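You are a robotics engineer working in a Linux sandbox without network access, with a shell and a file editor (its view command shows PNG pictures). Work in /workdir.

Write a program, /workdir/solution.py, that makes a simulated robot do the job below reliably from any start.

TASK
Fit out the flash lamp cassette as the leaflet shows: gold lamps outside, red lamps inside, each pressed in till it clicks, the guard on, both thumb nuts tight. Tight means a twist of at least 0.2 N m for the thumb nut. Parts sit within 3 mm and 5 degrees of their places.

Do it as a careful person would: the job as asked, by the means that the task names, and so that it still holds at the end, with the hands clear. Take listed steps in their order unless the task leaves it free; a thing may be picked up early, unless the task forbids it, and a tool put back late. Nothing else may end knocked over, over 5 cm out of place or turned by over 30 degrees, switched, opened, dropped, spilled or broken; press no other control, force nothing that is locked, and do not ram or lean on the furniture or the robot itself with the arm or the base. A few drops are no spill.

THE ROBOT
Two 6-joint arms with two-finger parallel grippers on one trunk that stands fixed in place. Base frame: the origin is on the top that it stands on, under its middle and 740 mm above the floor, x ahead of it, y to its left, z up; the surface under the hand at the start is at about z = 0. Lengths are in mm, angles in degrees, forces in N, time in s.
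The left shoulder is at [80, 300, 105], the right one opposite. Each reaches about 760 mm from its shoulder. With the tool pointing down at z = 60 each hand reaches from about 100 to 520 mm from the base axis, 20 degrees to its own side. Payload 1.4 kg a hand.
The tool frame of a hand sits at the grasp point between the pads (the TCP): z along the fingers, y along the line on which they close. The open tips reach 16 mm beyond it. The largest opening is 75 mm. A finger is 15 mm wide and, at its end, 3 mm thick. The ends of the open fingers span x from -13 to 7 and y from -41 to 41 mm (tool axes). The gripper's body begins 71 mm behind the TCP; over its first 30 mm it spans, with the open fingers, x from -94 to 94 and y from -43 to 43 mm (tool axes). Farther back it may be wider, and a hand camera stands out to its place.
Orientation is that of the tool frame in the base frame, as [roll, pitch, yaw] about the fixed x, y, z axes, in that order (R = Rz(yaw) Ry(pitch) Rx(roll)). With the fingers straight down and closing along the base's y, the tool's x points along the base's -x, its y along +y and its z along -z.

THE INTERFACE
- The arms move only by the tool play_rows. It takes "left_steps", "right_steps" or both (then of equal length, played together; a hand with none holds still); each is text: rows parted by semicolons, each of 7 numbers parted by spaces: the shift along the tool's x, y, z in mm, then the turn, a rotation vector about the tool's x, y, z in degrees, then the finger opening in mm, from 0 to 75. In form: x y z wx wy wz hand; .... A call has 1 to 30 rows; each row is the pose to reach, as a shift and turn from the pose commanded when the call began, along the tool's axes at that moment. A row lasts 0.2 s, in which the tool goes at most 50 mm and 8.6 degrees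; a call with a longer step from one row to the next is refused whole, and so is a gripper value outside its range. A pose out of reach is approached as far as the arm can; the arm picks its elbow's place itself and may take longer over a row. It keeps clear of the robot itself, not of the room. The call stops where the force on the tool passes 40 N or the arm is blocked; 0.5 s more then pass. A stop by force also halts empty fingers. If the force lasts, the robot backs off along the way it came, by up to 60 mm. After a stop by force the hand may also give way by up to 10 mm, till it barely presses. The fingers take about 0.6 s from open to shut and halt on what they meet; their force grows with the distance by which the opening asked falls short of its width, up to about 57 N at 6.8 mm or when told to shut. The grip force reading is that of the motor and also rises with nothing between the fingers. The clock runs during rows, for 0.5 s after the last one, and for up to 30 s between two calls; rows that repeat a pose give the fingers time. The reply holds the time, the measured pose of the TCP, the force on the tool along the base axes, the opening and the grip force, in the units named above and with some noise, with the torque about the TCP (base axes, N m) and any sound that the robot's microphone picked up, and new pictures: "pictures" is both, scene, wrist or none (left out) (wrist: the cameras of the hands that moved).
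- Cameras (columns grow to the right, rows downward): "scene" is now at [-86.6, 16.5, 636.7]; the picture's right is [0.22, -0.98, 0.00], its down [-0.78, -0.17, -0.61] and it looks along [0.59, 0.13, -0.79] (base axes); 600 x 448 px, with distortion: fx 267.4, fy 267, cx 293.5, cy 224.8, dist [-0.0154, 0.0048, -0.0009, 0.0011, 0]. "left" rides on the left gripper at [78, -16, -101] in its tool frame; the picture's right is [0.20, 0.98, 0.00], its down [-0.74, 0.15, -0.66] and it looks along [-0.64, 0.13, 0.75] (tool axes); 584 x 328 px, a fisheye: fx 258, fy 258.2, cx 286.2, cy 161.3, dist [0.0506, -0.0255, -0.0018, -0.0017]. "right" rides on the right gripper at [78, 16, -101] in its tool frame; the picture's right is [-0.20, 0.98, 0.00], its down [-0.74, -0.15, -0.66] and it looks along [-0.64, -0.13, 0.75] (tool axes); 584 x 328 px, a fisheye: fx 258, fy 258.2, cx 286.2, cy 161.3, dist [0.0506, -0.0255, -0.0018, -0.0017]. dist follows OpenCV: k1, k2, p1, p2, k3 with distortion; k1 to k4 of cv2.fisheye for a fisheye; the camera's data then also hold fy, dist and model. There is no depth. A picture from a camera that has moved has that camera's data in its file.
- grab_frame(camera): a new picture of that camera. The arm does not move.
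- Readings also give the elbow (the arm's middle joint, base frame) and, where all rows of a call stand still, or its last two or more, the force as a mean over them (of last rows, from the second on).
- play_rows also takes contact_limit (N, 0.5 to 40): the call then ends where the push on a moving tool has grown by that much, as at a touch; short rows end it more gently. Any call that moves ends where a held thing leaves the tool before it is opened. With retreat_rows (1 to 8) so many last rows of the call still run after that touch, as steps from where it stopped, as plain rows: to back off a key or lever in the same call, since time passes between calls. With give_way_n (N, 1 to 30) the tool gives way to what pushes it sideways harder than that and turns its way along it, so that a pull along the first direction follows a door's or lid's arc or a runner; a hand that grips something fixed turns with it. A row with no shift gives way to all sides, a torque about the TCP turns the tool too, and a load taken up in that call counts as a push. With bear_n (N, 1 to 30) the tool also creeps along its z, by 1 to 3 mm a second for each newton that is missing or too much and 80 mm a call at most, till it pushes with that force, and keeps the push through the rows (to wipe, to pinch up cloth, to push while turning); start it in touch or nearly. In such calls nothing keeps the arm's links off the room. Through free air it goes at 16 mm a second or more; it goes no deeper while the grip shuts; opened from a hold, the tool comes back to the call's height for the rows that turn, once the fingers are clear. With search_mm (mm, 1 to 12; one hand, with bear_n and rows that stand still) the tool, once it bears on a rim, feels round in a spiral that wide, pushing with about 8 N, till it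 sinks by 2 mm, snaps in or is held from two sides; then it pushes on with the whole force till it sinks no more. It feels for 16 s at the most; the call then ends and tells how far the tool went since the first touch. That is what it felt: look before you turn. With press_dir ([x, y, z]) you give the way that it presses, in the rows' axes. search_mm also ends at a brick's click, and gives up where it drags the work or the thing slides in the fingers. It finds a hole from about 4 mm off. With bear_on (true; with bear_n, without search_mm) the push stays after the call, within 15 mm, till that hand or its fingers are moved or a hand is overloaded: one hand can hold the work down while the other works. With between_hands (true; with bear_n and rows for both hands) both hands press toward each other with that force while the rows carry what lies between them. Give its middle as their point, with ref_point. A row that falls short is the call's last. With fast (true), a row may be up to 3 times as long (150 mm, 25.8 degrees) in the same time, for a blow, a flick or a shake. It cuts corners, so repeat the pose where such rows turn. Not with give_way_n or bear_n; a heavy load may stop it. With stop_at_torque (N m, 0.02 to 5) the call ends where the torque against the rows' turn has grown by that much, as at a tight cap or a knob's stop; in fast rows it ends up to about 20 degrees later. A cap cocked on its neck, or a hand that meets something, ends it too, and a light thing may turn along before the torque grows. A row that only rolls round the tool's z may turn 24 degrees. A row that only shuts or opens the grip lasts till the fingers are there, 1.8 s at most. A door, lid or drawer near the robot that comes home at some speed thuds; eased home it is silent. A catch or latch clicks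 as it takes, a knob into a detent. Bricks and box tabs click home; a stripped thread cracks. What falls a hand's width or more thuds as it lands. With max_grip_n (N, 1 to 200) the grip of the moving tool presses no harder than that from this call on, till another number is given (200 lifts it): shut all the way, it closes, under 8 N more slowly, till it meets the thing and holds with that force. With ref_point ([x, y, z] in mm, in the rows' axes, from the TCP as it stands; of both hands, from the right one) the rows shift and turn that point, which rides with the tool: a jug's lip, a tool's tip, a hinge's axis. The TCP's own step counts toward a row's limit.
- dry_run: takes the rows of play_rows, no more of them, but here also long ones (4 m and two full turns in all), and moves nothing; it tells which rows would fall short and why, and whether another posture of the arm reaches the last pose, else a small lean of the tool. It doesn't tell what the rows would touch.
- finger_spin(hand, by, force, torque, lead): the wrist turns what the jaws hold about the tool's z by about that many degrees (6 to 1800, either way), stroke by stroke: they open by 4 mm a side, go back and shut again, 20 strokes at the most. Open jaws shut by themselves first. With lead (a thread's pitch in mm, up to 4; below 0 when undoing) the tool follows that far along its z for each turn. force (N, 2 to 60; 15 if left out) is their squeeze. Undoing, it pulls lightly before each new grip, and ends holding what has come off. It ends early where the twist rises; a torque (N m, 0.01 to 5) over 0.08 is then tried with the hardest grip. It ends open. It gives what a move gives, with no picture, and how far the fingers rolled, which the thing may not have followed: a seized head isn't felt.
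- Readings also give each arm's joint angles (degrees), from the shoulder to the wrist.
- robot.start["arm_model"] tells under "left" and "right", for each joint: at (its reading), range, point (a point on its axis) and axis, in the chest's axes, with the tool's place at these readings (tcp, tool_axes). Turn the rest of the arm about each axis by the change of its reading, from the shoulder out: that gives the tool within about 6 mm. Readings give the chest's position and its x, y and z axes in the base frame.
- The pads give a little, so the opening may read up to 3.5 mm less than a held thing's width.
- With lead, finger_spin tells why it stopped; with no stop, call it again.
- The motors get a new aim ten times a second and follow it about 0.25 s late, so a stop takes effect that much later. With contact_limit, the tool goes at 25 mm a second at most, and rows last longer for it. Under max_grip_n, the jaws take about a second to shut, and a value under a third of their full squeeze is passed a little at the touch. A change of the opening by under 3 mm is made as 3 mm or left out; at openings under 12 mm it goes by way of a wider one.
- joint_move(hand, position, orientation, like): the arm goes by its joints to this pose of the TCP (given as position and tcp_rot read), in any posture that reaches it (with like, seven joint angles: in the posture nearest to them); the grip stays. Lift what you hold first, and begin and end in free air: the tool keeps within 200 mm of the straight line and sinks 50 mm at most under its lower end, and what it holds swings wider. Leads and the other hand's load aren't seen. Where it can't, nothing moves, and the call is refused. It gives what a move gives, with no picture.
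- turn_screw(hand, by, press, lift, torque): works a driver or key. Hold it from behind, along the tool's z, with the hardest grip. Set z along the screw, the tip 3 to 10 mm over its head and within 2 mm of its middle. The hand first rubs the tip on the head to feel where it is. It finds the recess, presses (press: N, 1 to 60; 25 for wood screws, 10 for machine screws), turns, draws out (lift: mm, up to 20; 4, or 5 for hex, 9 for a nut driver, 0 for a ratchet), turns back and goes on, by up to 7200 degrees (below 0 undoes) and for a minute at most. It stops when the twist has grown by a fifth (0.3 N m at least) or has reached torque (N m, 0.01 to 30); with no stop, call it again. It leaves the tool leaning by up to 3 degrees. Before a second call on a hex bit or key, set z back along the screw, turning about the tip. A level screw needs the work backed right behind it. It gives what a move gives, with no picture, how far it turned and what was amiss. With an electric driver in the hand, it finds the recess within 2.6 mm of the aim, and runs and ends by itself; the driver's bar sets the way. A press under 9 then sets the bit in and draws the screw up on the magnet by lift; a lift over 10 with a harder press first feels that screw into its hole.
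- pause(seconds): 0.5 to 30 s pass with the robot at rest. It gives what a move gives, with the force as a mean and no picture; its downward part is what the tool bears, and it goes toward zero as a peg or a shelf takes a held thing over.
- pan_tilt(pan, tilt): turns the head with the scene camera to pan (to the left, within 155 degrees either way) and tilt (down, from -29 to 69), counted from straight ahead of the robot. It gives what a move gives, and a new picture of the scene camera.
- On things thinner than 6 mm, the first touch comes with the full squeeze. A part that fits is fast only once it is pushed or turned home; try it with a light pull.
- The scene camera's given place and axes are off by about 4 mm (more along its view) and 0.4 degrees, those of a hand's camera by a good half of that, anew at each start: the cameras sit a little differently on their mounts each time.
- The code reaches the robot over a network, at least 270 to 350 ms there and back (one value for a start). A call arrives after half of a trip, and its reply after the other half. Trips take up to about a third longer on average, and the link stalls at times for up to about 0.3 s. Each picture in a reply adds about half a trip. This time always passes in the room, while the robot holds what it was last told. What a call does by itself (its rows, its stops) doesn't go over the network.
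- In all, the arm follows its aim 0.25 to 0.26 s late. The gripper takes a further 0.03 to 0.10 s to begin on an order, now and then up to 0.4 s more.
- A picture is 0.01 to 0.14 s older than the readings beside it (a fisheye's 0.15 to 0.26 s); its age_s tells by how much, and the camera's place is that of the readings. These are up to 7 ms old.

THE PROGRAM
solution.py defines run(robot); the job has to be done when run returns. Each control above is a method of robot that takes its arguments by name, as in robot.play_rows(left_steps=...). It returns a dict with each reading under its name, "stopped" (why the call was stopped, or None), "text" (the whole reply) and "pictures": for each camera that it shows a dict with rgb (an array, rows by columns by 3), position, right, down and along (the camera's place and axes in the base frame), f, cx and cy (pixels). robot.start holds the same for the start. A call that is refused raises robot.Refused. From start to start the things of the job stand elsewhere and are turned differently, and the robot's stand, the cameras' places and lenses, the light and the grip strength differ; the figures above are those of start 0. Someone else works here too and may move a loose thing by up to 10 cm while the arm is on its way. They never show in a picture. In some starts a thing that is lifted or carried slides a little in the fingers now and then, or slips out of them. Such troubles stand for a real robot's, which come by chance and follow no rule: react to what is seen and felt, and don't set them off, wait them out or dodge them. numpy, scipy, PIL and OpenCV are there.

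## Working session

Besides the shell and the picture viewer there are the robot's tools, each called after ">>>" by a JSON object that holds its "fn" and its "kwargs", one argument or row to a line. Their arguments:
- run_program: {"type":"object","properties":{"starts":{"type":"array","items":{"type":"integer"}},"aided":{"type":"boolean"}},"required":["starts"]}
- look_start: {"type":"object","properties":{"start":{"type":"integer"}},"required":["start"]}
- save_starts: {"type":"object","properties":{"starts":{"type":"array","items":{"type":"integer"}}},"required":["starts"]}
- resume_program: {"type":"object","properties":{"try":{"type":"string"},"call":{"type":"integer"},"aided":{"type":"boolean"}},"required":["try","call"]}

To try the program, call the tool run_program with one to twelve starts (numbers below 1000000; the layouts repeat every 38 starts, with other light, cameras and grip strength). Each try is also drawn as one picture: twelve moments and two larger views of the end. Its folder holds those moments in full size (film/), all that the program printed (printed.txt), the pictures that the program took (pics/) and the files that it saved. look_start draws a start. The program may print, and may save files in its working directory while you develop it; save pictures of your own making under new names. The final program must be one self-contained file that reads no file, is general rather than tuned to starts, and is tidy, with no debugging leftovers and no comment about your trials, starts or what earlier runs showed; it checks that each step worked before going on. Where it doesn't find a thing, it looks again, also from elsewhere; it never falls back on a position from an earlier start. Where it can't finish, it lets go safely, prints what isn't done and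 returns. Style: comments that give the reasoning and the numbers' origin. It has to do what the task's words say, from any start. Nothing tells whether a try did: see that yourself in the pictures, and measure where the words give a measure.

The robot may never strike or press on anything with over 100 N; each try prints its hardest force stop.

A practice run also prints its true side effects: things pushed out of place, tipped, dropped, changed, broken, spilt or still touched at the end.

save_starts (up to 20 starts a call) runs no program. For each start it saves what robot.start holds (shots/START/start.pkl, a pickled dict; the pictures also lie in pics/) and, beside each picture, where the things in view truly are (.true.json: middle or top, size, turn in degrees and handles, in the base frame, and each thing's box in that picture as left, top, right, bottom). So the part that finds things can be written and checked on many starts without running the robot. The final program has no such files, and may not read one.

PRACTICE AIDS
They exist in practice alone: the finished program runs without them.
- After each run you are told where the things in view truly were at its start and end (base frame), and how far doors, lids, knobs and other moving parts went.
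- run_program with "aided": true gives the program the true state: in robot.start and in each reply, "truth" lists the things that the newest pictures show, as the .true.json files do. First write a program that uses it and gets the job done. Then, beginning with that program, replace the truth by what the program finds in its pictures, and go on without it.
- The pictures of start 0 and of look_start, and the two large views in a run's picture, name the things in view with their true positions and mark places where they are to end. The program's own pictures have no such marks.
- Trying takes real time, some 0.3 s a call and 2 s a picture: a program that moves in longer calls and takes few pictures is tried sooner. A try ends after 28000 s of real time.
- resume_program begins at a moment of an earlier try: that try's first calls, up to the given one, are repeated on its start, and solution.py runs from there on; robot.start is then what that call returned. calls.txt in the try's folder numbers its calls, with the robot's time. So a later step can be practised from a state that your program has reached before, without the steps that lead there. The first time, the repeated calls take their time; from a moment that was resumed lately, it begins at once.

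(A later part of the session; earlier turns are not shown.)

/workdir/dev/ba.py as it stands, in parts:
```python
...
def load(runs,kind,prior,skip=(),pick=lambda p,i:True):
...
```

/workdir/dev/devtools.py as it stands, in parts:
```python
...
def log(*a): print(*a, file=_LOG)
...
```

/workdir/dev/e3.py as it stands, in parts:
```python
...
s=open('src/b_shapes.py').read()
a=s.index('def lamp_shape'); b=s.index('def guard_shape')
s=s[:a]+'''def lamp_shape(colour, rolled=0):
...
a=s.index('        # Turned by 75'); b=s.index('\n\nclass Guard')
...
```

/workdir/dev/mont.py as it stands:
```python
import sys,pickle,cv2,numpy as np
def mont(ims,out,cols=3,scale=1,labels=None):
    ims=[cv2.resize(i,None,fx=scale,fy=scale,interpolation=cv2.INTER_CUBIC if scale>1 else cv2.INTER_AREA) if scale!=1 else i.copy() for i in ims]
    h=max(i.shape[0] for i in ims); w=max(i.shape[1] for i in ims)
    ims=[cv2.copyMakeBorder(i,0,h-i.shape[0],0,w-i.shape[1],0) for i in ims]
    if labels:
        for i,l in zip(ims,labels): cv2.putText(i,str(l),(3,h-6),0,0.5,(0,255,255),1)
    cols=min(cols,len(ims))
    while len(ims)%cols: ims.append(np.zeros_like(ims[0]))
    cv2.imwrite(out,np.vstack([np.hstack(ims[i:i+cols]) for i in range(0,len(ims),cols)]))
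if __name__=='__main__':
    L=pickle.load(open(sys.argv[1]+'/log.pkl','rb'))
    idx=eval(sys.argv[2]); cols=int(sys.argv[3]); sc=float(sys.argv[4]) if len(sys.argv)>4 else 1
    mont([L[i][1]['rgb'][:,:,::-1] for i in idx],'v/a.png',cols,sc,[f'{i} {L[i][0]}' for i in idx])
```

```bash
cd /workdir && sed -n 43,100p runs/034_start12/log.txt | cut -c1-200; echo; sed -n 322,345p runs/034_start12/log.txt | cut -c1-200
```

```text
  askew False [370.8 -81.1   9.  175.9 -59.9   9. ]
  [  62.4] l  3 [185.7 -62.5  99.4] F [ 0.5 -1.3  0.5] w 30.1 g 0 tw 0.03    
PLAN red left home cost 0.0 {'_pitch': 10.0, '_roll': 0.0, '_back': 42.0} [273.4 -70.5] -> [316.6 115.3] 0.0
  [  66.7] l 13 [222.3 -64.2  41. ] F [-0.4 -0.4 -0.1] w 30.1 g 0 tw 0.04    
  pic 009 see red 0.98/161 | red [284 -70   9]/-6/0 err [-10.8  -0.3   0. ]
  [  70.5] l 13 [227.6 -65.6  17.5] F [ 1.2 -1.7  1.1] w 30.1 g 0 tw -0.03    
  [  72.1] l  3 [228.1 -65.4  17.5] F [ 0.7 -1.6  2.1] w 10.9 g 57 tw 0.01    
  tips at -0.1
  pic 010 see red 0.95/79 | red [284 -71   9]/-6/0 err [-9.7  0.5  0. ]
  [  74.3] l  5 [224.9 -61.2  38.1] F [ 0.2  0.3 -2.1] w 10.9 g 57 tw -0.02    
  [  76.1] l  5 [225.6 -62.2  93. ] F [ 0.4 -0.6 -1.6] w 0.0 g 41 tw -0.05  stopped in row 5 (left hand): the held thing left the tool; the commanded pose is now the   
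TROUBLE the red lamp has slipped out of the fingers
  [  81.1] l 20 [226.6 534.5 134.6] F [2.  2.4 1.1] w 0.0 g 42 tw 0.03    
  [  85.2] r 16 [164.8 -81.8  91.3] F [0.8 2.2 1.1] w 75.0 g 0 tw 0.01    
find red 0.88 shape 1 112
find red 0.41 shape 0 -27
find red 0.93 shape 0 104
find red 0.28 shape 0 -30
find red 0.00 shape 0 -75
find red 0.11 shape 0 -50
  pic 011 find red 0.92/122 | red [269 -54   8]/-3/90 err [-13.1  -0.1   1.1]
  askew True [158.  -48.9  10.1 353.7 -59.3   8. ]
find red 0.88 shape 1 110
  pic 012 find red 0.88/146 | red [269 -54   8]/-3/90 err [-10.9  -1.3   1. ]
  askew False [160.3 -49.6   9.  356.  -61.    9. ]
  [  88.6] r  3 [164.8 -81.5  91.7] F [0.5 0.6 0. ] w 30.1 g 0 tw -0.02    
PLAN red right RELAY cost 1.8 TOPPLED [ 0.1 -0.4 -0.9] [ 0.2  0.8 -0.6] [258.1 -55.3] -> [240.  -59.5]
  [  95.0] r 16 [195.1 -36.8  49.2] F [-0.7  2.2  3.5] w 30.1 g 0 tw 0.04    
  pic 013 see red 0.95/180 | red [269 -54   8]/-3/90 err [-10.7  -2.1   1. ]
  [  98.7] r 13 [193.3 -35.2  43.6] F [-3.3  3.3 18.4] w 29.8 g 0 tw 0.04    
  [ 100.1] r  3 [194.3 -40.1  24. ] F [-3.2  1.7 15.1] w 0.0 g 0 tw 0.11  stopped in row 2 (right hand): the force on the tool passed its limit at 40 N (the reading  
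TROUBLE the right arm was stopped in row 2 (right hand): the force on the tool passed its limit at 40 N (the readings are from after the stop); the commanded pose is now the measured one
  [ 102.0] r  3 [194.1 -52.1  31.7] F [ 0.3 -1.   1.6] w 29.8 g 0 tw -0.04    
  [ 103.9] r  5 [192.5 -40.1  54.8] F [ 0.  -2.2 -0.8] w 30.0 g 0 tw 0.00    
  [ 105.8] r  5 [193.4 -38.8  95.9] F [ 0.8  0.4 -1.5] w 30.0 g 0 tw -0.03    
  [ 110.2] r 17 [ 223.1 -536.2  128. ] F [ 0.6 -1.   0.3] w 30.0 g 0 tw -0.02    
  [ 115.2] l 21 [169.6 -69.5 102.1] F [-0.2  1.3 -0.5] w 74.8 g 0 tw -0.03    
find red 0.92 shape 1 127
find red 0.93 shape 1 130
find red 0.43 shape 0 -20
find red 0.87 shape 0 58
  pic 014 find red 0.92/152 | red [269 -64   8]/2/90 err [-11.4  -0.8   1.7]
  askew True [159.7 -67.9  10.1 355.6 -61.6   9.3]
find red 0.91 shape 1 125
  pic 015 find red 0.92/153 | red [269 -64   8]/2/90 err [-10.8  -0.7   1. ]
  askew False [160.2 -67.8   9.  356.1 -61.5   9. ]
  [ 118.4] l  3 [170.1 -69.  102.1] F [-0.1 -0.2 -0. ] w 30.1 g 0 tw 0.03    
PLAN red left RELAY cost 1.8 TOPPLED [ 0.2 -0.4 -0.9] [ 0.8  0.  -0.6] [258.2 -64.7] -> [ 280.5 -159.9]
  [ 124.6] l 15 [207.7 -49.1  40.1] F [-0.3  0.3  0.4] w 30.1 g 0 tw 0.00    
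  pic 016 see red 0.96/192 | red [269 -64   8]/2/90 err [-10.7  -0.4   1. ]
  [ 128.4] l 13 [213.4 -62.5  23.9] F [-0.5  0.5  3.2] w 30.1 g 0 tw -0.00    
  [ 130.1] l  3 [213.8 -61.9  22.4] F [ 0.6 -0.3  2. ] w 10.5 g 57 tw 0.07    
  tips at 3.0
  pic 017 see red 0.98/116 | red [269 -69   8]/2/90 err [-11.    0.5   1. ]
  [ 132.2] l  5 [209.  -50.1  39. ] F [ 1.6 -2.7 -1.2] w 10.5 g 58 tw 0.01    
  [ 134.2] l  5 [208.7 -49.2  95.1] F [-0.9  1.8 -2.5] w 10.5 g 57 tw 0.03    
  [ 138.8] l 18 [ 261.5 -117.5  100.1] F [ 0.2  5.5 -0.8] w 10.5 g 57 tw -0.04    
  [ 140.7] l  5 [ 243.  -120.2   35.7] F [ 0.5 -2.3  0.6] w 10.7 g 57 tw -0.03    

find red 0.84 shape 1 69
find red 0.07 shape 0 -99
  pic 055 find red 0.99/101 | red [299 103  46]/72/2 err [-16.6  -6.4  -4.5]
  askew True [250.3   4.   41.4 314.6 189.2  41.5]
  [ 455.6] l  3 [358.7  83.2 135.9] F [ 0.3 -0.9  0.1] w 30.0 g 0 tw 0.04    
PLAN red left RELAY cost 1.7 TOPPLED [-0.1 -0.2 -1. ] [-0.  -0.2 -1. ] [282.4  96.6] -> [160. 200.]
  [ 461.5] l 15 [299.2 145.2  74.6] F [0.5 0.1 0.2] w 30.0 g 0 tw -0.01    
  pic 056 see red 0.75/160 | red [299 103  46]/72/2 err [-13.8  -5.2  -2.3]
  [ 465.2] l 13 [300.6 142.4  51. ] F [ 0.8 -1.1  0.2] w 30.0 g 0 tw 0.01    
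  [ 466.9] l  3 [300.1 142.1  51. ] F [ 0.1 -0.1 -0.2] w 10.9 g 57 tw 0.00    
  [ 468.8] l  4 [300.1 143.   58.3] F [ 0.   0.  -1.7] w 10.9 g 57 tw -0.01    
  [ 470.5] l  4 [299.9 143.7  80.9] F [-0.  -0.3 -1.2] w 10.9 g 57 tw 0.02    
  [ 472.2] l  4 [299.3 144.4  92.2] F [-0.5 -0.3 -2.2] w 10.9 g 57 tw 0.04    
  [ 474.5] l  7 [172.9 244.3  95. ] F [ 1.  -1.   1.2] w 10.9 g 57 tw 0.04    
  [ 476.4] l  5 [174.7 249.1  42.4] F [ 0.1 -0.2  0.9] w 10.9 g 58 tw -0.03    
  [ 478.2] l  5 [172.6 246.7  17.6] F [0.2 0.5 0. ] w 10.9 g 57 tw -0.01  stopped in row 4 (left hand): the force on the tool passed its limit at 40 N (the readings  
TROUBLE the left arm was stopped in row 4 (left hand): the force on the tool passed its limit at 40 N (the readings are from after the stop); the commanded pose is now the measured one
  [ 479.9] l  4 [170.8 247.1  26.4] F [ 0.8  0.6 -1.8] w 10.9 g 57 tw 0.01    
  [ 481.8] l  5 [170.1 252.1  49.4] F [-1.   0.1 -1.9] w 10.9 g 57 tw -0.02    
  [ 483.6] l  4 [169.6 252.1  92.4] F [ 0.7  0.8 -1.5] w 10.9 g 57 tw -0.04    
  [ 487.9] l 17 [233.4 -58.5  96.4] F [-1.7  4.2 -1.8] w 10.9 g 58 tw -0.01    
  [ 489.8] l  5 [229.7 -60.6  43.1] F [ 0.9 -1.4  0.2] w 10.9 g 58 tw -0.01    
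  [ 491.7] l  5 [232.4 -61.9  17.3] F [-0.8 -0.5  2.5] w 10.9 g 57 tw 0.02    
  [ 493.4] l  3 [232.  -65.6  17.7] F [-1.   1.   1.3] w 30.0 g 0 tw 0.06    
```

```bash
cd /workdir && sed -n 405,458p runs/034_start1/log.txt | cut -c1-200; cat dev/km.py
```

```text
  [ 510.0] l  5 [293.7 357.6 114.1] F [ 0.3 -0.9 -1.5] w 29.8 g 0 tw 0.02    
  [ 511.7] l  4 [293.9 358.3 115. ] F [ 0.9 -0.1  0.1] w 29.8 g 0 tw -0.01    
DROPPED gold [169.4 -56.   22.   85. ] at [315.  303.5] [] time 511.7
  [ 513.7] l  5 [259.4 399.9 134.5] F [1.  0.1 0.4] w 74.6 g 0 tw -0.03    
find gold 0.98 shape 0 53
find gold 0.98 shape 0 52
find gold 0.98 shape 0 52
find gold 0.02 shape 0 -96
  pic 057 find gold 0.96/55 | 
  askew True [242.  382.1  10.2 265.3 187.5   8.2]
find gold 0.96 shape 0 51
  pic 058 find gold 0.98/55 | 
  askew False [242.7 381.4   9.  265.  186.7   9. ]
  [ 516.7] l  3 [259.1 401.3 134.7] F [ 0.7 -0.3  0.5] w 30.2 g 0 tw 0.03    
PLAN gold left home cost 0.0 {'_pitch': 10.0, '_roll': 0.0, '_back': 42.0} [253.8 284. ] -> [470.3 215. ] 0.0
  [ 521.1] l 14 [247.8 334.4  42.7] F [-1.  -0.1  0.6] w 30.2 g 0 tw 0.01    
  pic 059 see gold 0.95/169 | 
  [ 524.8] l 13 [249.2 332.8  18.2] F [-0.9 -1.   3.5] w 30.4 g 0 tw -0.01    
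  [ 526.4] l  3 [247.5 332.1  18. ] F [0.3 0.3 4.7] w 10.8 g 53 tw 0.08    
  tips at 0.4
  pic 060 see gold 0.96/83 | gold [261 283   9]/-83/180 err [-7.6  1.7  0. ]
  [ 528.5] l  5 [245.5 336.4  41.2] F [ 0.5 -0.4 -2.1] w 10.8 g 53 tw 0.03    
  [ 530.4] l  5 [245.9 337.7  92.5] F [ 0.1 -0.1 -2.1] w 10.8 g 53 tw -0.03    
  [ 533.1] l  9 [473.5 264.2  98.3] F [-5.4  0.6 -2.5] w 10.8 g 53 tw -0.05    
  pic 061 see cass 0.81/131 gold 0.87/83 |  gold in cass [  2.4 -77.   89. ] tilt 179 err [-0.4  0.1  0.7]
  [ 536.8] l 13 [471.7 262.   55.5] F [-0.4  0.1 -2. ] w 10.8 g 53 tw -0.01    
  pic 062 see cass 0.80/205 gold 0.90/83 |  gold in cass [ -0.8 -75.2  47. ] tilt 180 err [-0.   0.7  0.2]
over [ 0.  0. 26.] [ 0.8 -1.4 23.5  0.8 -1.6 22.9] in hand [ 1.5 -1.1  0.1 -0.2 -0.1 -0.6]
  [ 540.3] l 12 [473.6 262.6  49.8] F [ 1.  -0.8  0. ] w 10.8 g 53 tw 0.00    
  pic 063 see cass 0.73/228 gold 0.95/84 |  gold in cass [ -0.6 -77.2  41. ] tilt 180 err [0.3 0.8 0.7]
over [ 0.  0. 18.] [ 0.3  0.4 17.6  0.3  0.5 17.7] in hand [ 1.4 -1.1  0.1 -0.2 -0.1 -0.6]
  [ 544.0] l 13 [472.6 261.5  38.2] F [ 0.3 -0.3 -0.8] w 10.8 g 53 tw 0.03    
  [ 547.3] l 12 [472.8 265.8  37.6] F [-0.8 -1.8 -0.8] w 10.8 g 53 tw -0.04    
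  [ 550.8] l 13 [472.3 264.9  33.1] F [-2.7 -0.3 -1. ] w 10.8 g 53 tw -0.06    
  [ 552.5] l  4 [472.1 264.8  31.8] F [-1.7 -0.1  4.2] w 10.8 g 52 tw -0.06    
  pic 064 see cass 0.72/275 gold 0.88/84 |  gold in cass [  1.3 -76.1  24. ] tilt 180 err [ 0.3  0.9 -0.4]
over [ 0.  0. -2.] [-1.6 -0.4  0.7 -1.6 -1.2 -1.5] in hand [ 1.3 -1.  -0.4 -0.2  0.6 -0.6]
  [ 554.4] l  4 [472.8 264.5  33.4] F [-4.3 -0.3 -1.7] w 10.8 g 53 tw 0.01    
  [ 556.2] l  5 [472.5 264.4  31.7] F [ 3.  -0.5  9.9] w 10.8 g 53 tw 0.01    
  [ 557.7] l  3 [471.8 264.2  30.8] F [-1.  -0.2 11.1] w 10.8 g 52 tw 0.04    
  [ 559.2] l  3 [471.7 264.2  30.3] F [-1.  -0.7 12.8] w 10.8 g 53 tw -0.04    
  [ 560.7] l  3 [471.4 263.9  29.8] F [-1.2 -0.1 16.1] w 10.8 g 53 tw -0.01    
  [ 562.1] l  3 [471.2 264.2  29.2] F [ 0.7 -0.7 19. ] w 10.8 g 53 tw -0.01    
  [ 563.6] l  3 [470.  264.1  27.8] F [-0.1 -0.3 21.5] w 10.8 g 52 tw -0.04    
  [ 565.1] l  3 [468.8 263.7  26.7] F [-0.8 -0.2 23.9] w 10.8 g 54 tw -0.05    
  [ 566.6] l  3 [468.4 263.8  24.3] F [-0.7  0.1 25.4] w 10.8 g 53 tw -0.02    
  [ 568.0] l  3 [467.7 263.8  21.7] F [-0.5  0.2 27.3] w 10.8 g 52 tw -0.05    
  [ 569.6] l  3 [467.6 263.9  21.1] F [ 0.7 -0.5 30.6] w 10.8 g 53 tw -0.06    
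  [ 572.9] l 12 [472.8 264.8  33. ] F [-1.4 -0.4 -1. ] w 10.8 g 53 tw 0.01    
clicked 0 at 36
  [ 574.5] l  4 [471.9 263.9  41.2] F [-1.3  0.3 -2.1] w 10.8 g 53 tw 0.01    
TROUBLE the gold lamp has not clicked in
  [ 576.1] l  4 [470.9 263.9  48.7] F [ 0.8  0.1 -2. ] w 10.8 g 53 tw 0.01    
  [ 578.0] l  5 [469.8 264.1  72.1] F [-2.8  0.1 -2.8] w 10.8 g 53 tw -0.01    
import sys,cv2
sys.path.insert(0,'/workdir/dev')
from mont import mont
idx=eval(sys.argv[2]); cols=int(sys.argv[3]) if len(sys.argv)>3 else 3; sc=float(sys.argv[4]) if len(sys.argv)>4 else .5
import glob
d=sorted(glob.glob('/workdir/runs/'+sys.argv[1]+'*'))[0]
mont([i for i in (cv2.imread(d+'/k%03d.jpg'%i) for i in idx) if i is not None],'/workdir/v/a.png',cols,sc)
```

```bash
cd /workdir && python3 - <<'P'
import pickle,glob,numpy as np
for d in sorted(glob.glob('runs/03[24]*')):
    f=open(d+'/rec.pkl','rb'); out=[]
    while True:
        try: r=pickle.load(f)
        except Exception: break
        if r[0] in('play_rows','dry_run'):
            k=r[2]; s=k.get('left_steps') or k.get('right_steps')
            rows=np.array([[float(v) for v in x.split()] for x in s.split(';')])
            j=np.linalg.norm(np.diff(rows[:,3:6],axis=0),axis=1)
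            if len(j) and j.max()>200: out.append((r[0][0], r[1].get('stopped') is not None, 'short' in r[1]['text']))
    import collections; print(d, dict(collections.Counter(out)))
P
```

```text
runs/032_start23 {('p', False, False): 23, ('p', True, False): 1}
runs/032_start24 {('p', False, False): 22, ('p', True, False): 1}
runs/032_start25 {('d', False, True): 1, ('p', False, False): 44, ('p', True, False): 2}
runs/032_start26 {('p', False, False): 44, ('p', True, False): 2}
runs/032_start27 {('d', False, True): 1, ('p', False, False): 22, ('p', True, False): 1}
runs/032_start29 {('p', False, False): 22, ('p', True, False): 1}
runs/032_start30 {('d', False, True): 2, ('p', False, False): 22, ('p', True, False): 1}
runs/032_start31 {('d', False, True): 4, ('p', False, False): 22, ('p', True, False): 1}
runs/032_start32 {('p', False, False): 22, ('p', True, False): 1}
runs/032_start33 {('p', False, False): 44, ('p', True, False): 2}
runs/032_start34 {('p', False, False): 22, ('p', True, False): 1}
runs/032_start35 {('p', False, False): 44, ('p', True, False): 2}
runs/034_start1 {('d', False, True): 9, ('p', False, False): 2}
runs/034_start12 {('p', False, False): 25, ('d', False, True): 21, ('p', True, False): 1}
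runs/034_start14 {('d', False, True): 120}
runs/034_start9 {('d', False, True): 2, ('p', False, False): 44, ('p', True, False): 2}
```

```bash
cd /workdir && cat dev/mont.py; python3 - <<'P'
import pickle,cv2,numpy as np
def pics(d):
    f=open(d+'/rec.pkl','rb'); out=[]
    while True:
        try: r=pickle.load(f)
        except Exception: break
        for k,p in (r[1].get('pictures') or {}).items(): out.append((r[1].get('time'),k,p['rgb']))
    return out
P=pics('runs/034_start1')
def at(t): return min(P,key=lambda p:abs(p[0]-t))[2][:,:,::-1]
import re
L=open('runs/034_start1/log.txt').read().split('\n')
print('\n'.join(l[:150] for l in L[390:400]))
ims=[at(t) for t in (521.1,526.4,492,496)]
ims=[cv2.resize(i[:,120:460],None,fx=2.5,fy=2.5,interpolation=cv2.INTER_CUBIC) for i in ims]
cv2.imwrite('v/a.png',np.vstack([np.hstack(ims[:2]),np.hstack(ims[2:])]))
P
```

```text
import sys,pickle,cv2,numpy as np
def mont(ims,out,cols=3,scale=1,labels=None):
    ims=[cv2.resize(i,None,fx=scale,fy=scale,interpolation=cv2.INTER_CUBIC if scale>1 else cv2.INTER_AREA) if scale!=1 else i.copy() for i in ims]
    h=max(i.shape[0] for i in ims); w=max(i.shape[1] for i in ims)
    ims=[cv2.copyMakeBorder(i,0,h-i.shape[0],0,w-i.shape[1],0) for i in ims]
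    if labels:
        for i,l in zip(ims,labels): cv2.putText(i,str(l),(3,h-6),0,0.5,(0,255,255),1)
    cols=min(cols,len(ims))
    while len(ims)%cols: ims.append(np.zeros_like(ims[0]))
    cv2.imwrite(out,np.vstack([np.hstack(ims[i:i+cols]) for i in range(0,len(ims),cols)]))
if __name__=='__main__':
    L=pickle.load(open(sys.argv[1]+'/log.pkl','rb'))
    idx=eval(sys.argv[2]); cols=int(sys.argv[3]); sc=float(sys.argv[4]) if len(sys.argv)>4 else 1
    mont([L[i][1]['rgb'][:,:,::-1] for i in idx],'v/a.png',cols,sc,[f'{i} {L[i][0]}' for i in idx])
  [ 485.4] l  3 [ 342.2 -112.    89.4] F [-0.5  0.7 -0.3] w 30.4 g 0 tw 0.04    
PLAN gold left home cost 0.2 {'_pitch': 20.0, '_roll': 6.0, '_back': 42.0} [ 298.8 -228.8] -> [470.3 214.8] 0.0
  [ 489.6] l 13 [ 314.  -174.2   40.2] F [-0.5  0.8 -0.3] w 30.4 g 0 tw 0.03    
  pic 055 see gold 0.96/145 | gold [ 298 -230    9]/-110/0 err [1.1 1.4 0.1]
  [ 493.2] l 13 [ 315.9 -182.6   19.8] F [ 1.2 -2.8  2. ] w 30.4 g 0 tw 0.03    
  [ 494.9] l  3 [ 314.2 -182.    18.7] F [ 2.  -3.2  1.7] w 10.8 g 53 tw 0.01    
  tips at -0.2
  pic 056 see gold 0.96/74 | gold [ 299 -230    9]/-110/0 err [0.  1.3 0. ]
  [ 497.0] l  5 [ 314.2 -171.2   35. ] F [-1.   1.2 -2.4] w 10.8 g 53 tw 0.01    
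  [ 498.8] l  5 [ 314.1 -169.3   94.8] F [-0.2 -0.1 -1.8] w 10.8 g 53 tw 0.02    
```

View /workdir/v/a.png

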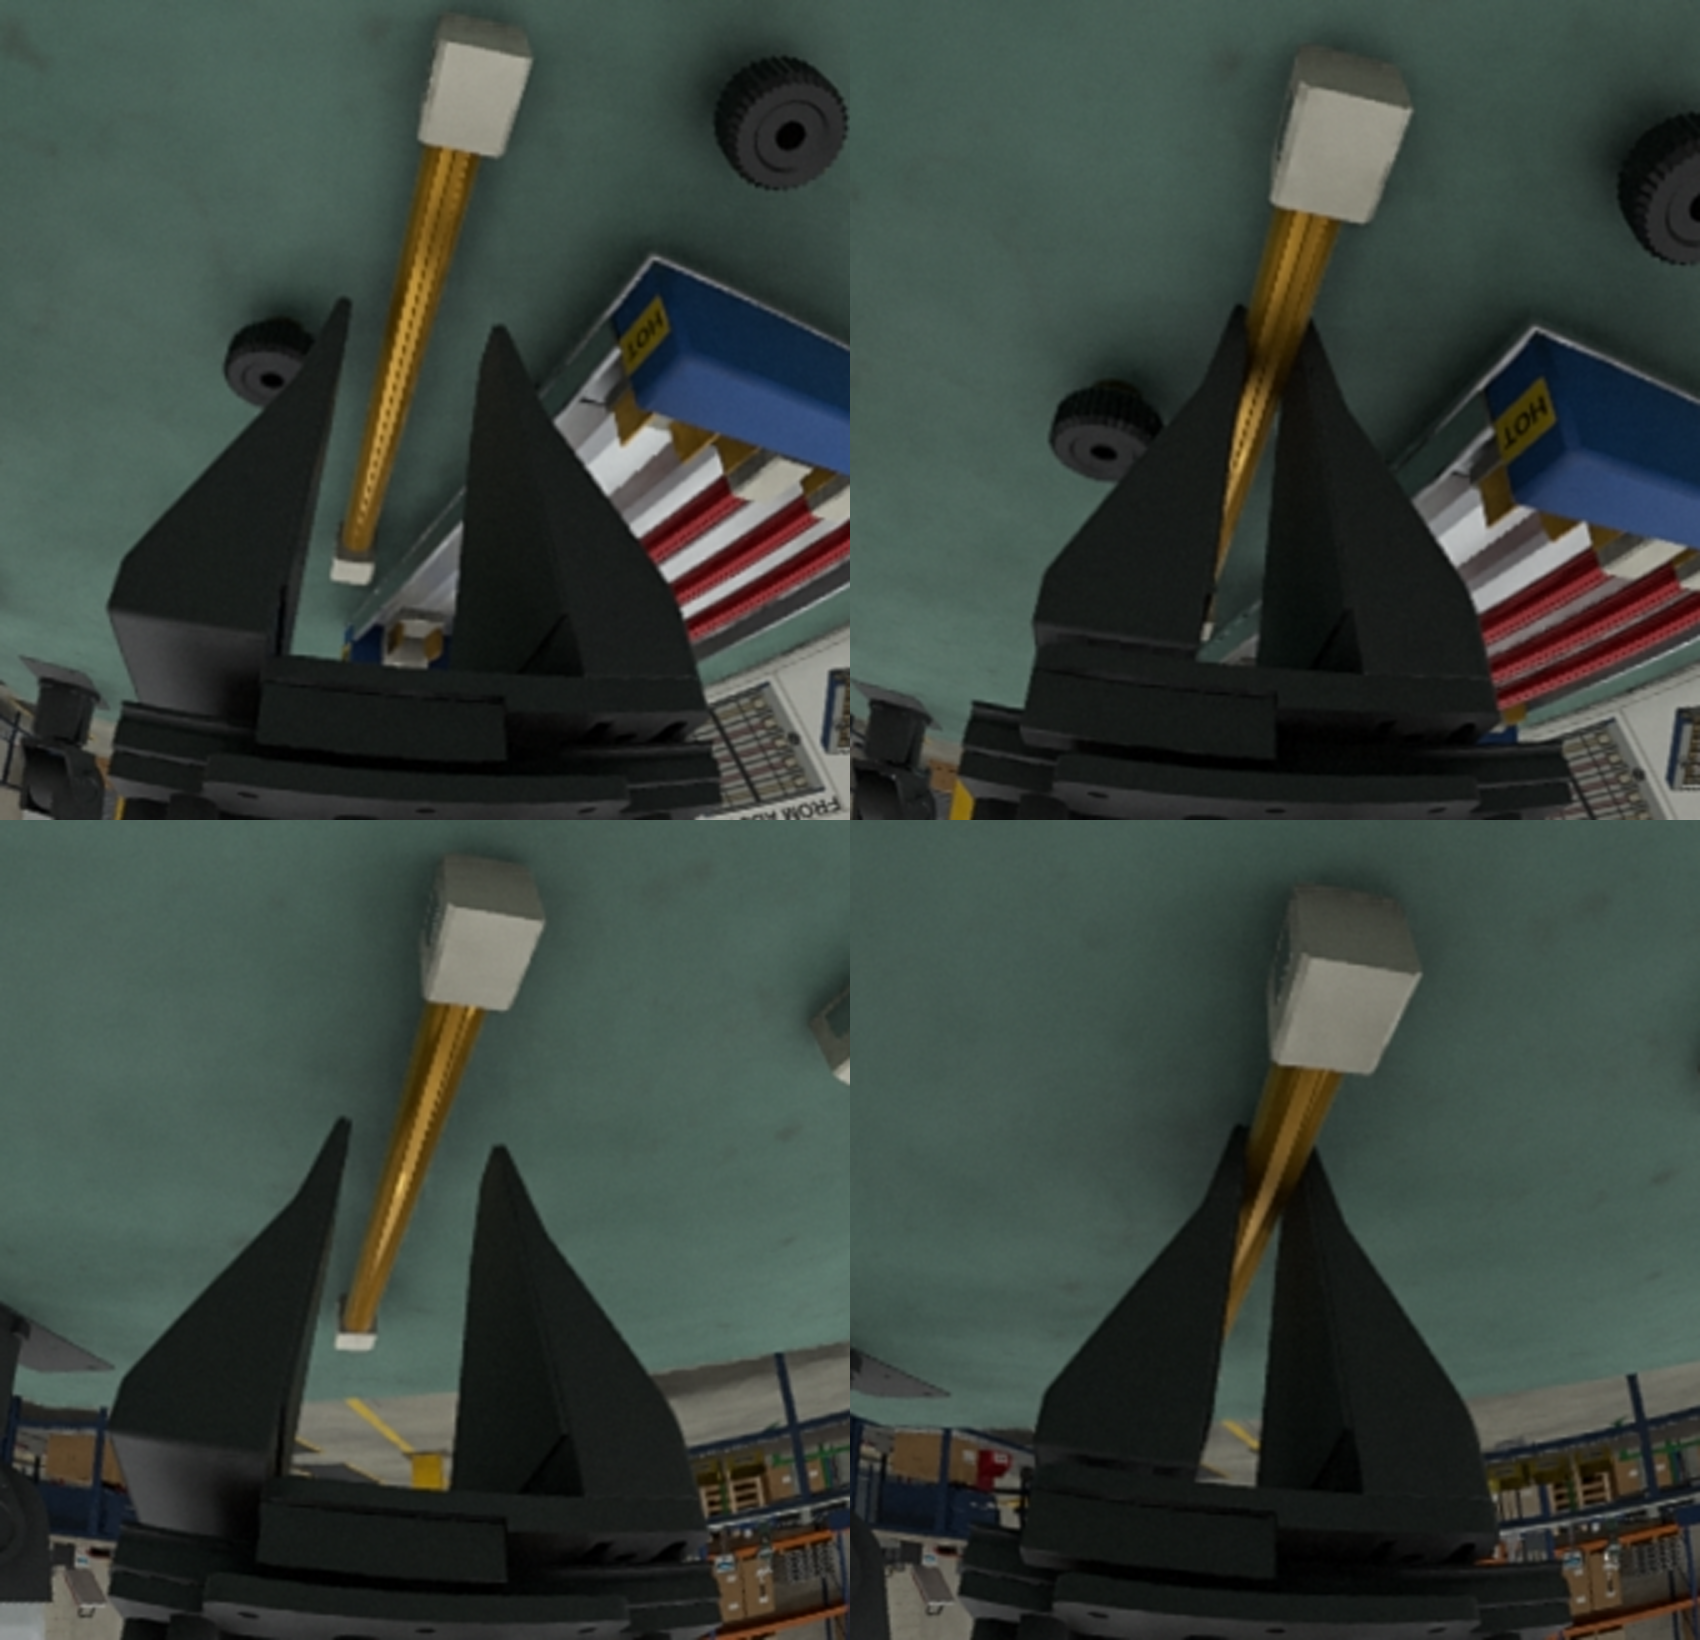

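```bash
cd /workdir && for s in 9 12 14; do echo "=== $s"; awk '/DROPPED guard/{f=1} f{print NR": "$0}' runs/034_start$s/log.txt | grep -E "^[0-9]+: (DROP|PLAN|NO PLAN|TROUBLE|DONE|STOPPED|  askew|clicked|find|  pic .* find)" | cut -c1-170 | head -42; done
```

```text
=== 9
739: DROPPED guard [ 10.2 -18.6  12.5  85. ] at [308.2 248. ] [([318.0, 250.0, 50.0], -89.0, 0)] time 986.6
741: find guard 0.98 shape 0 280
742: find guard 0.98 shape 0 280
743: find guard 0.77 shape 0 138
744: find guard 0.81 shape 0 194
745: find guard 0.98 shape 0 280
746: find guard 0.97 shape 0 272
747: find guard 0.78 shape 0 185
748: find guard 0.76 shape 0 110
749: find guard 0.64 shape 0 60
750: find guard 0.75 shape 0 118
751: find guard 0.97 shape 0 274
752: find guard 0.05 shape 0 -107
753:   pic 101 find guar 0.97/290 | guar [318 250  50]/-89/0 err [-9.5 -2.9 -0.6]
754:   askew True [307.3 372.1  39.1 309.8 122.1  39.6]
756: PLAN guard left RELAY cost 1.8 TOPPLED [ 0.1 -0.  -1. ] [-0.  -0.1 -1. ] [308.5 247.1] -> [220. -60.]
771: find guard 0.31 shape 0 -94
772: find guard 0.50 shape 0 -2
773: find guard 0.40 shape 0 -48
774: find guard 0.27 shape 0 -59
775: find guard 0.40 shape 0 -45
776: find guard 0.22 shape 0 -93
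777: find guard 0.32 shape 0 -82
778: find guard 0.28 shape 0 -92
779: find guard 0.26 shape 0 -104
780: find guard 0.49 shape 0 -1
781: find guard 0.50 shape 0 -1
782:   pic 103 find guar 0.50/237 | guar [231 -56  10]/165/0 err [ 77.2 304.    0. ]
783:   pic 104 find  | guar [231 -56  10]/165/0 err [ 77.2 304.    0. ]
788: find guard 0.99 shape 0 310
789: find guard 0.99 shape 0 310
790: find guard 0.99 shape 0 309
791: find guard 0.86 shape 0 235
792: find guard 0.99 shape 0 310
793:   pic 105 find guar 1.00/313 | guar [231 -56  10]/165/0 err [-11.3  -3.6  -0.5]
794:   askew True [340.3 -92.2  -0.9  98.9 -27.   -0.2]
795: find guard 0.99 shape 0 308
796: find guard 0.99 shape 0 308
797:   pic 106 find guar 0.99/314 | guar [231 -56  10]/165/0 err [-11.2  -3.5  -0.1]
798:   askew False [340.4 -92.1  -0.2  99.1 -26.9  -0. ]
800: PLAN guard left home cost 2.0 {'_pitch': 6.0, '_roll': 0.0, '_back': 0.0} [219.8 -59.5] -> [313.3 224.2] 0.0
828: DONE guard
=== 12
686: DROPPED guard [ 84.7 -18.5  -0.1  85. ] at [260.4 183.1] [([270.0, 182.0, 52.0], -90.0, 10)] time 953.4
688: find guard 0.97 shape 0 259
689: find guard 0.97 shape 0 258
690: find guard 0.96 shape 0 255
691: find guard 0.96 shape 0 257
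692: find guard 0.79 shape 0 145
693: find guard 0.79 shape 0 171
694: find guard 0.78 shape 0 164
695: find guard 0.77 shape 0 131
696: find guard 0.96 shape 0 257
697: find guard 0.66 shape 0 83
698: find guard 0.83 shape 0 171
699: find guard 0.76 shape 0 155
700:   pic 108 find guar 0.96/276 | guar [270 182  52]/-90/10 err [-12.1  -0.7  -1.2]
701:   askew True [259.4 306.7  47.  259.9  56.9  34.9]
703: PLAN guard left RELAY cost 2.3 TOPPLED [ 0.5  0.  -0.9] [ 0.2 -0.3 -0.9] [259.6 181.8] -> [ 280. -200.]
714: find guard 0.50 shape 0 1
715: find guard 0.89 shape 0 183
716: find guard 0.71 shape 0 108
717: find guard 0.41 shape 0 -44
718: find guard 0.32 shape 0 -77
719: find guard 0.19 shape 0 -77
720: find guard 0.60 shape 0 30
721: find guard 0.88 shape 0 179
722: find guard 0.84 shape 0 158
723: find guard 0.27 shape 0 -118
724: find guard 0.27 shape 0 -126
725: find guard 0.31 shape 0 -59
726:   pic 110 find guar 0.89/237 | guar [265 182  50]/-90/8 err [-10.2   0.2  -0.5]
727:   askew True [256.9 307.5  45.8 255.4  57.8  33.4]
729: PLAN guard left RELAY cost 2.5 TOPPLED [ 0.   0.1 -1. ] [ 0.1 -0.1 -1. ] [256.1 182.6] -> [ 260. -200.]
744:   pic 112 find  | guar [ 269 -199   10]/90/0 err [ -8.6 382.1  -0. ]
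745:   pic 113 find  | guar [ 269 -199   10]/90/0 err [ -8.6 382.1  -0. ]
750: find guard 0.91 shape 0 240
751: find guard 0.91 shape 0 240
752: find guard 0.79 shape 0 177
753: find guard 0.91 shape 0 240
754:   pic 114 find guar 0.91/292 | guar [ 269 -199   10]/90/0 err [-12.5  -1.5  -0.8]
755:   askew True [ 256.8 -325.5   -0.2  256.2  -75.5   -1.3]
756: find guard 0.91 shape 0 243
757: find guard 0.91 shape 0 241
758:   pic 115 find guar 0.91/294 | guar [ 269 -199   10]/90/0 err [-12.6  -1.3  -0.1]
=== 14
1067: DROPPED guard [106.8 -37.9 -14.1  85. ] at [335.5 117.7] [([330.0, 118.0, 49.0], -99.0, 3)] time 1339.7
1069: find guard 0.90 shape 0 198
1070: find guard 0.89 shape 0 194
1071: find guard 0.89 shape 0 194
1072: find guard 0.90 shape 0 198
1073: find guard 0.69 shape 0 112
1074: find guard 0.87 shape 0 183
1075: find guard 0.73 shape 0 127
1076: find guard 0.56 shape 0 26
1077: find guard 0.60 shape 0 40
1078: find guard 0.70 shape 0 118
1079: find guard 0.57 shape 0 33
1080: find guard 0.28 shape 0 -22
1081:   pic 161 find guar 0.90/246 | guar [330 118  49]/-99/3 err [ 5.9 -1.7 -0.5]
1082:   askew True [356.5 239.9  44.1 315.2  -6.4  32.9]
1084: PLAN guard right RELAY cost 2.5 TOPPLED [ 0.4 -0.  -0.9] [ 0.   0.4 -0.9] [335.8 116.7] -> [ 360. -260.]
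1087: find guard 0.89 shape 0 192
1088: find guard 0.89 shape 0 192
1089: find guard 0.89 shape 0 195
1090: find guard 0.68 shape 0 93
1091: find guard 0.89 shape 0 192
1092: find guard 0.69 shape 0 79
1093: find guard 0.47 shape 0 -16
1094: find guard 0.23 shape 0 -41
1095: find guard 0.46 shape 0 -17
1096: find guard 0.41 shape 0 -41
1097: find guard 0.64 shape 0 78
1098: find guard 0.37 shape 0 -31
1099:   pic 162 find guar 0.89/246 | guar [330 118  49]/-99/3 err [ 7.5 -1.3 -0.2]
1100:   askew True [358.  240.3  44.5 317.1  -6.   33.1]
1102: PLAN guard right RELAY cost 2.0 TOPPLED [ 0.4 -0.  -0.9] [ 0.   0.4 -0.9] [337.5 117.2] -> [ 360. -260.]
1113: find guard 0.90 shape 0 196
1114: find guard 0.90 shape 0 197
1115: find guard 0.88 shape 0 190
1116: find guard 0.69 shape 0 102
1117: find guard 0.47 shape 0 -16
1118: find guard 0.45 shape 0 -26
1119: find guard 0.31 shape 0 -94
1120: find guard 0.76 shape 0 128
1121: find guard 0.28 shape 0 -29
1122: find guard 0.66 shape 0 94
1123: find guard 0.22 shape 0 -101
```

```bash
cd /workdir && python3 dev/km.py 034_start12 "[12,13,55,56]" 2 0.7
```

```text
(no output)
```

View /workdir/v/a.png

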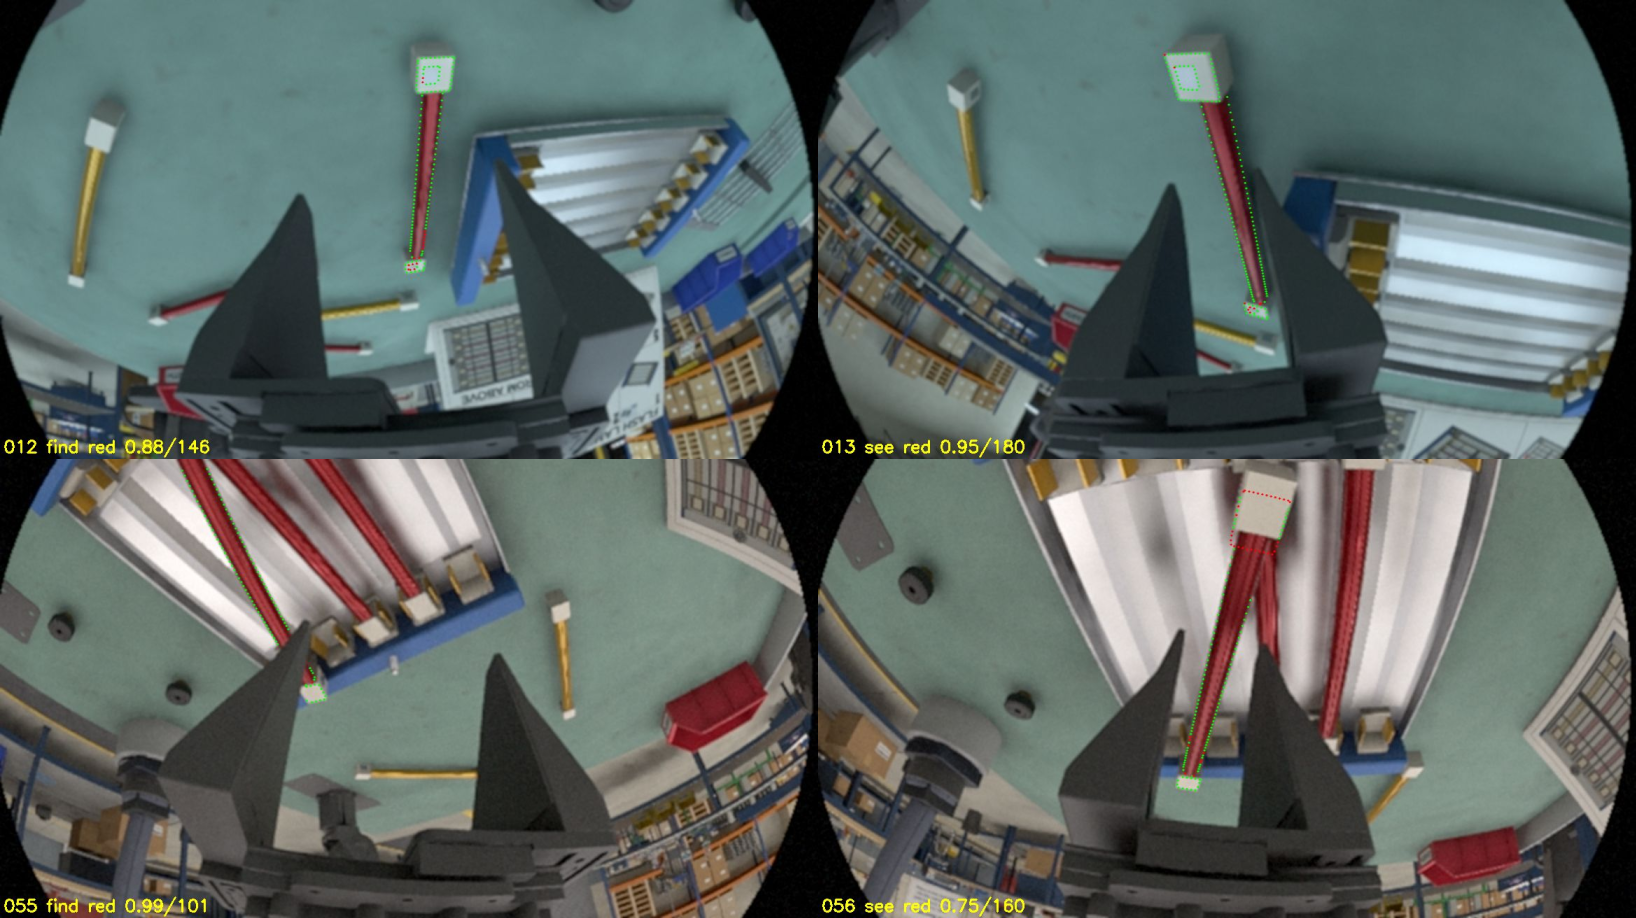

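```bash
cd /workdir && awk 'NR>1083' runs/034_start14/log.txt | grep -vE "^find" | cut -c1-190 | head -40; echo ...; tail -22 runs/034_start14/log.txt | cut -c1-190; for s in 9 12; do echo "=== $s"; awk '/DROPPED nut/{f=1} f' runs/034_start$s/log.txt | grep -vE "^  \[|^friction|^probe|^nut at|see cass" | cut -c1-150 | head -30; done
```

```text
PLAN guard right RELAY cost 2.5 TOPPLED [ 0.4 -0.  -0.9] [ 0.   0.4 -0.9] [335.8 116.7] -> [ 360. -260.]
  [1349.5] l 14 [226.6 557.7 138. ] F [-0.  -0.6 -0.3] w 39.7 g 0 tw 0.07    
  [1354.5] r 21 [261.1 106.  127.1] F [-0.6 -1.3 -0.4] w 75.0 g 0 tw 0.03    
  pic 162 find guar 0.89/246 | guar [330 118  49]/-99/3 err [ 7.5 -1.3 -0.2]
  askew True [358.  240.3  44.5 317.1  -6.   33.1]
  [1357.4] r  3 [261.4 106.3 127.2] F [-1.3 -3.3 -1.5] w 39.9 g 0 tw -0.02    
PLAN guard right RELAY cost 2.0 TOPPLED [ 0.4 -0.  -0.9] [ 0.   0.4 -0.9] [337.5 117.2] -> [ 360. -260.]
  [1363.0] r 13 [323.4 116.7  79.2] F [ 0.5 -0.9 -0.6] w 39.9 g 0 tw -0.02    
  pic 163 see guar 0.91/355 | guar [330 118  49]/-99/3 err [ 7.2 -2.1 -0.1]
  [1366.7] r 13 [331.6 116.7  58.9] F [-1.3 -1.7 -0.7] w 39.9 g 0 tw 0.02    
  [1368.3] r  3 [332.2 117.   58.5] F [0.7 1.9 1.2] w 13.7 g 59 tw 0.02    
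  [1370.1] r  4 [330.5 114.5  61.3] F [-2.1 -3.4 -3.8] w 13.7 g 59 tw 0.00    
  [1371.5] r  3 [331.7 115.8  59. ] F [3.5 5.7 2.5] w 13.7 g 59 tw -0.03    
  [1373.2] r  3 [332.4 115.8  58. ] F [1.7 3.4 1.1] w 39.7 g 0 tw 0.04    
  [1375.0] r  5 [324.5 115.9  83.4] F [-1.  -3.  -0.9] w 39.7 g 0 tw 0.03    
  [1376.8] r  4 [324.6 115.7  95. ] F [-3.3 -6.5 -2.2] w 39.7 g 0 tw 0.01    
  [1378.6] r  5 [263.3 107.5 121.4] F [2.5 5.7 2.3] w 74.8 g 0 tw 0.02    
  pic 164 find guar 0.90/248 | guar [330 117  49]/-99/3 err [ 6.7 -0.4 -0.2]
  askew True [356.6 240.3  44.6 316.7  -6.2  33.1]
  [1381.4] r  3 [262.8 106.  121.5] F [0.9 1.9 0.3] w 39.7 g 0 tw -0.02    
PLAN guard right RELAY cost 2.1 TOPPLED [ 0.2  0.1 -1. ] [-0.1  0.2 -1. ] [336.7 117.1] -> [ 360. -260.]
  [1386.9] r 14 [326.5 114.3  82.3] F [1.  2.  0.2] w 39.7 g 0 tw 0.02    
  pic 165 see guar 0.94/380 | guar [330 117  49]/-99/3 err [ 7.3 -1.4 -0.5]
  [1390.6] r 13 [332.1 116.   57.9] F [ 0.  -0.5  0.6] w 39.7 g 0 tw 0.03    
  [1392.3] r  3 [331.4 113.9  58.4] F [0.6 1.  1.8] w 14.5 g 60 tw 0.09    
  [1394.1] r  4 [328.5 107.7  62.1] F [-4.9 -6.5 -4.2] w 13.7 g 59 tw 0.02    
  [1395.5] r  3 [327.4 104.8  61. ] F [3.4 5.1 4.1] w 13.7 g 59 tw 0.09    
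  [1397.2] r  3 [331.5 111.3  61.4] F [-0.8 -1.4  0.2] w 39.7 g 0 tw 0.03    
  [1399.0] r  5 [327.3 107.8  81. ] F [-0.1 -0.5 -2.2] w 39.7 g 0 tw 0.01    
  [1400.7] r  4 [327.3 107.9 100. ] F [-2.8 -4.2 -1.9] w 39.7 g 0 tw 0.04    
  [1402.6] r  5 [268.8 103.7 131.1] F [2.1 3.6 1.9] w 74.8 g 0 tw 0.00    
  pic 166 find guar 0.96/264 | guar [327 106  49]/-99/2 err [ 5.8 -0.6 -0.6]
  askew True [351.7 229.2  43.9 313.8 -17.6  33. ]
  [1405.4] r  3 [268.7 103.5 130.8] F [1.  2.  0.7] w 39.7 g 0 tw 0.01    
PLAN guard right RELAY cost 2.0 TOPPLED [ 0.3 -0.  -1. ] [ 0.   0.3 -1. ] [332.7 105.8] -> [ 360. -260.]
  [1410.8] r 13 [319.2 106.   80.4] F [-0.4 -0.1 -0.8] w 39.7 g 0 tw 0.03    
  pic 167 see guar 0.92/366 | guar [327 106  49]/-99/2 err [ 6.5 -2.1 -0.5]
  [1414.5] r 13 [327.4 105.   59.9] F [-2.  -1.5  0.8] w 39.7 g 0 tw -0.00    
  [1416.1] r  3 [327.6 104.8  58.4] F [0.8 1.9 0.7] w 13.7 g 60 tw -0.01    
  [1418.0] r  4 [325.5 101.6  61.4] F [-3.1 -4.6 -4.2] w 13.7 g 59 tw -0.01    
...
  [1523.2] l 22 [270.5 128.8 139.8] F [-1.6  1.5 -1.8] w 74.8 g 0 tw -0.02    
  pic 175 find  | guar [256 420  30]/46/7 err [  79.5 -302.3  -20. ]
  pic 176 find  | guar [256 420  30]/46/7 err [  79.5 -302.3  -20. ]
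  [1527.3] l 14 [230.7 556.  136.8] F [-1.8 -2.8 -1.7] w 74.8 g 0 tw 0.01    
stock: cassette 0.82 [384.  29.] leaflet 1.00 [604.  -2.]
   guard 0.73 273,445 guard 0.62 291,427 nut 0.98 129,100 nut 0.97 213,79
  [1533.8] l 13 [312.5 400.6 100.5] F [0.8 1.4 0.4] w 74.8 g 0 tw 0.01    
find guard 0.98 shape 0 314
find guard 0.98 shape 0 310
find guard 0.98 shape 0 314
find guard 0.81 shape 0 230
find guard 0.86 shape 0 245
find guard 0.80 shape 0 222
find guard 0.80 shape 0 220
find guard 0.87 shape 0 235
find guard 0.98 shape 0 314
  pic 177 find guar 0.98/323 | guar [256 420  30]/46/7 err [2.8 0.2 0.2]
  askew True [170.5 331.1  30.6 344.6 509.4  10. ]
  [1536.7] l  3 [312.3 401.  100.4] F [1.8 0.6 0.6] w 39.7 g 0 tw 0.02    
TROUBLE a pose is out of the left arm's reach
STOPPED
  [1540.9] l 13 [229.2 556.  134.6] F [ 0.  -1.6 -1. ] w 39.7 g 0 tw 0.05    
=== 9
DROPPED nut [  2.6 -23.    0.   85. ] at [332.6 368.4] [] time 1326.7
find nut 0.91 shape 13 28
find nut 0.94 shape 13 30
find nut 0.94 shape 9 27
  pic 141 find nut 0.97/33 | 
  askew True [316.  464.7   1.6]
find nut 0.94 shape 13 31
  pic 142 find nut 0.94/35 | 
  askew False [315.  466.6  -0. ]
PLAN nut left RELAY cost 1.6 TOPPLED [ 0.6  0.2 -0.8] [ 0.5 -0.3 -0.8] [315.  466.6] -> [324.6 457.3]
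  pic 143 see nut 1.00/53 | 
  tips at 0.1
  pic 144 see nut 1.00/42 | nut [326 471   9]/-99/180 err [-8.7 -2.6 -0. ]
find nut 1.00 shape 4 30
find nut 0.94 shape 10 28
find nut 1.00 shape 10 31
  pic 145 find nut 1.00/31 | nut [318 465  14]/63/90 err [ -9.3   1.8 -10.8]
  askew True [309.  466.5  -5.8]
find nut 1.00 shape 10 31
  pic 146 find nut 0.97/32 | nut [318 465  14]/63/90 err [-6.6 -4.1 -5. ]
  askew False [311.4 460.9   0. ]
PLAN nut left RELAY cost 2.3 TOPPLED [-0.5  0.3 -0.8] [ 0.6  0.  -0.8] [311.4 460.9] -> [333. 460.]
  pic 147 see nut 1.00/57 | nut [318 465  14]/63/90 err [-7.1 -3.4 -5. ]
  tips at 0.2
  pic 148 see nut 0.78/46 | nut [317 465  13]/63/90 err [-7.2 -2.1 -4. ]
find nut 1.00 shape 0 25
find nut 1.00 shape 0 25
find nut 0.94 shape 1 27
  pic 149 find nut 1.00/25 | nut [331 468   9]/134/0 err [-8.5 -2.9  1. ]
  askew True [322.4 465.    1. ]
=== 12
DROPPED nut [ 49.1 -15.6   0.   85. ] at [270.4 266.5] [([283.0, 267.0, 9.0], 136.0, 0), ([328.0, -10.0, 53.0], -110.0, 0)] time 1346.9
  pic 148 find  | nut [283 267   9]/136/0 err [-12.6  -0.5   0. ]
  pic 149 find  | nut [283 267   9]/136/0 err [-12.6  -0.5   0. ]
stock: cassette 0.87 [330. 110.] leaflet 1.00 [572. 166.]
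   
stock: cassette 0.88 [330. 110.] leaflet 1.00 [572. 166.]
   
stock: cassette 0.90 [327. 110.] leaflet 1.00 [572. 166.]
   
spot [240. 585.  10.]
  pic 150 sweep  | 
spot [ 130. -405.   10.]
  pic 151 sweep  | 
spot [130. 475.  10.]
  pic 152 sweep  | 
TROUBLE no thumb nut was found within reach
  pic 153 find  | nut [283 267   9]/136/0 err [-12.6  -0.5   0. ]
  pic 154 find  | nut [283 267   9]/136/0 err [-12.6  -0.5   0. ]
stock: cassette 0.87 [330. 110.] leaflet 1.00 [572. 166.]
   
stock: cassette 0.87 [330. 110.] leaflet 1.00 [572. 166.]
   
stock: cassette 0.90 [327. 110.] leaflet 1.00 [572. 166.]
   
spot [240. 585.  10.]
  pic 155 sweep  | 
spot [ 130. -405.   10.]
  pic 156 sweep  | 
spot [130. 475.  10.]
  pic 157 sweep  | 
```

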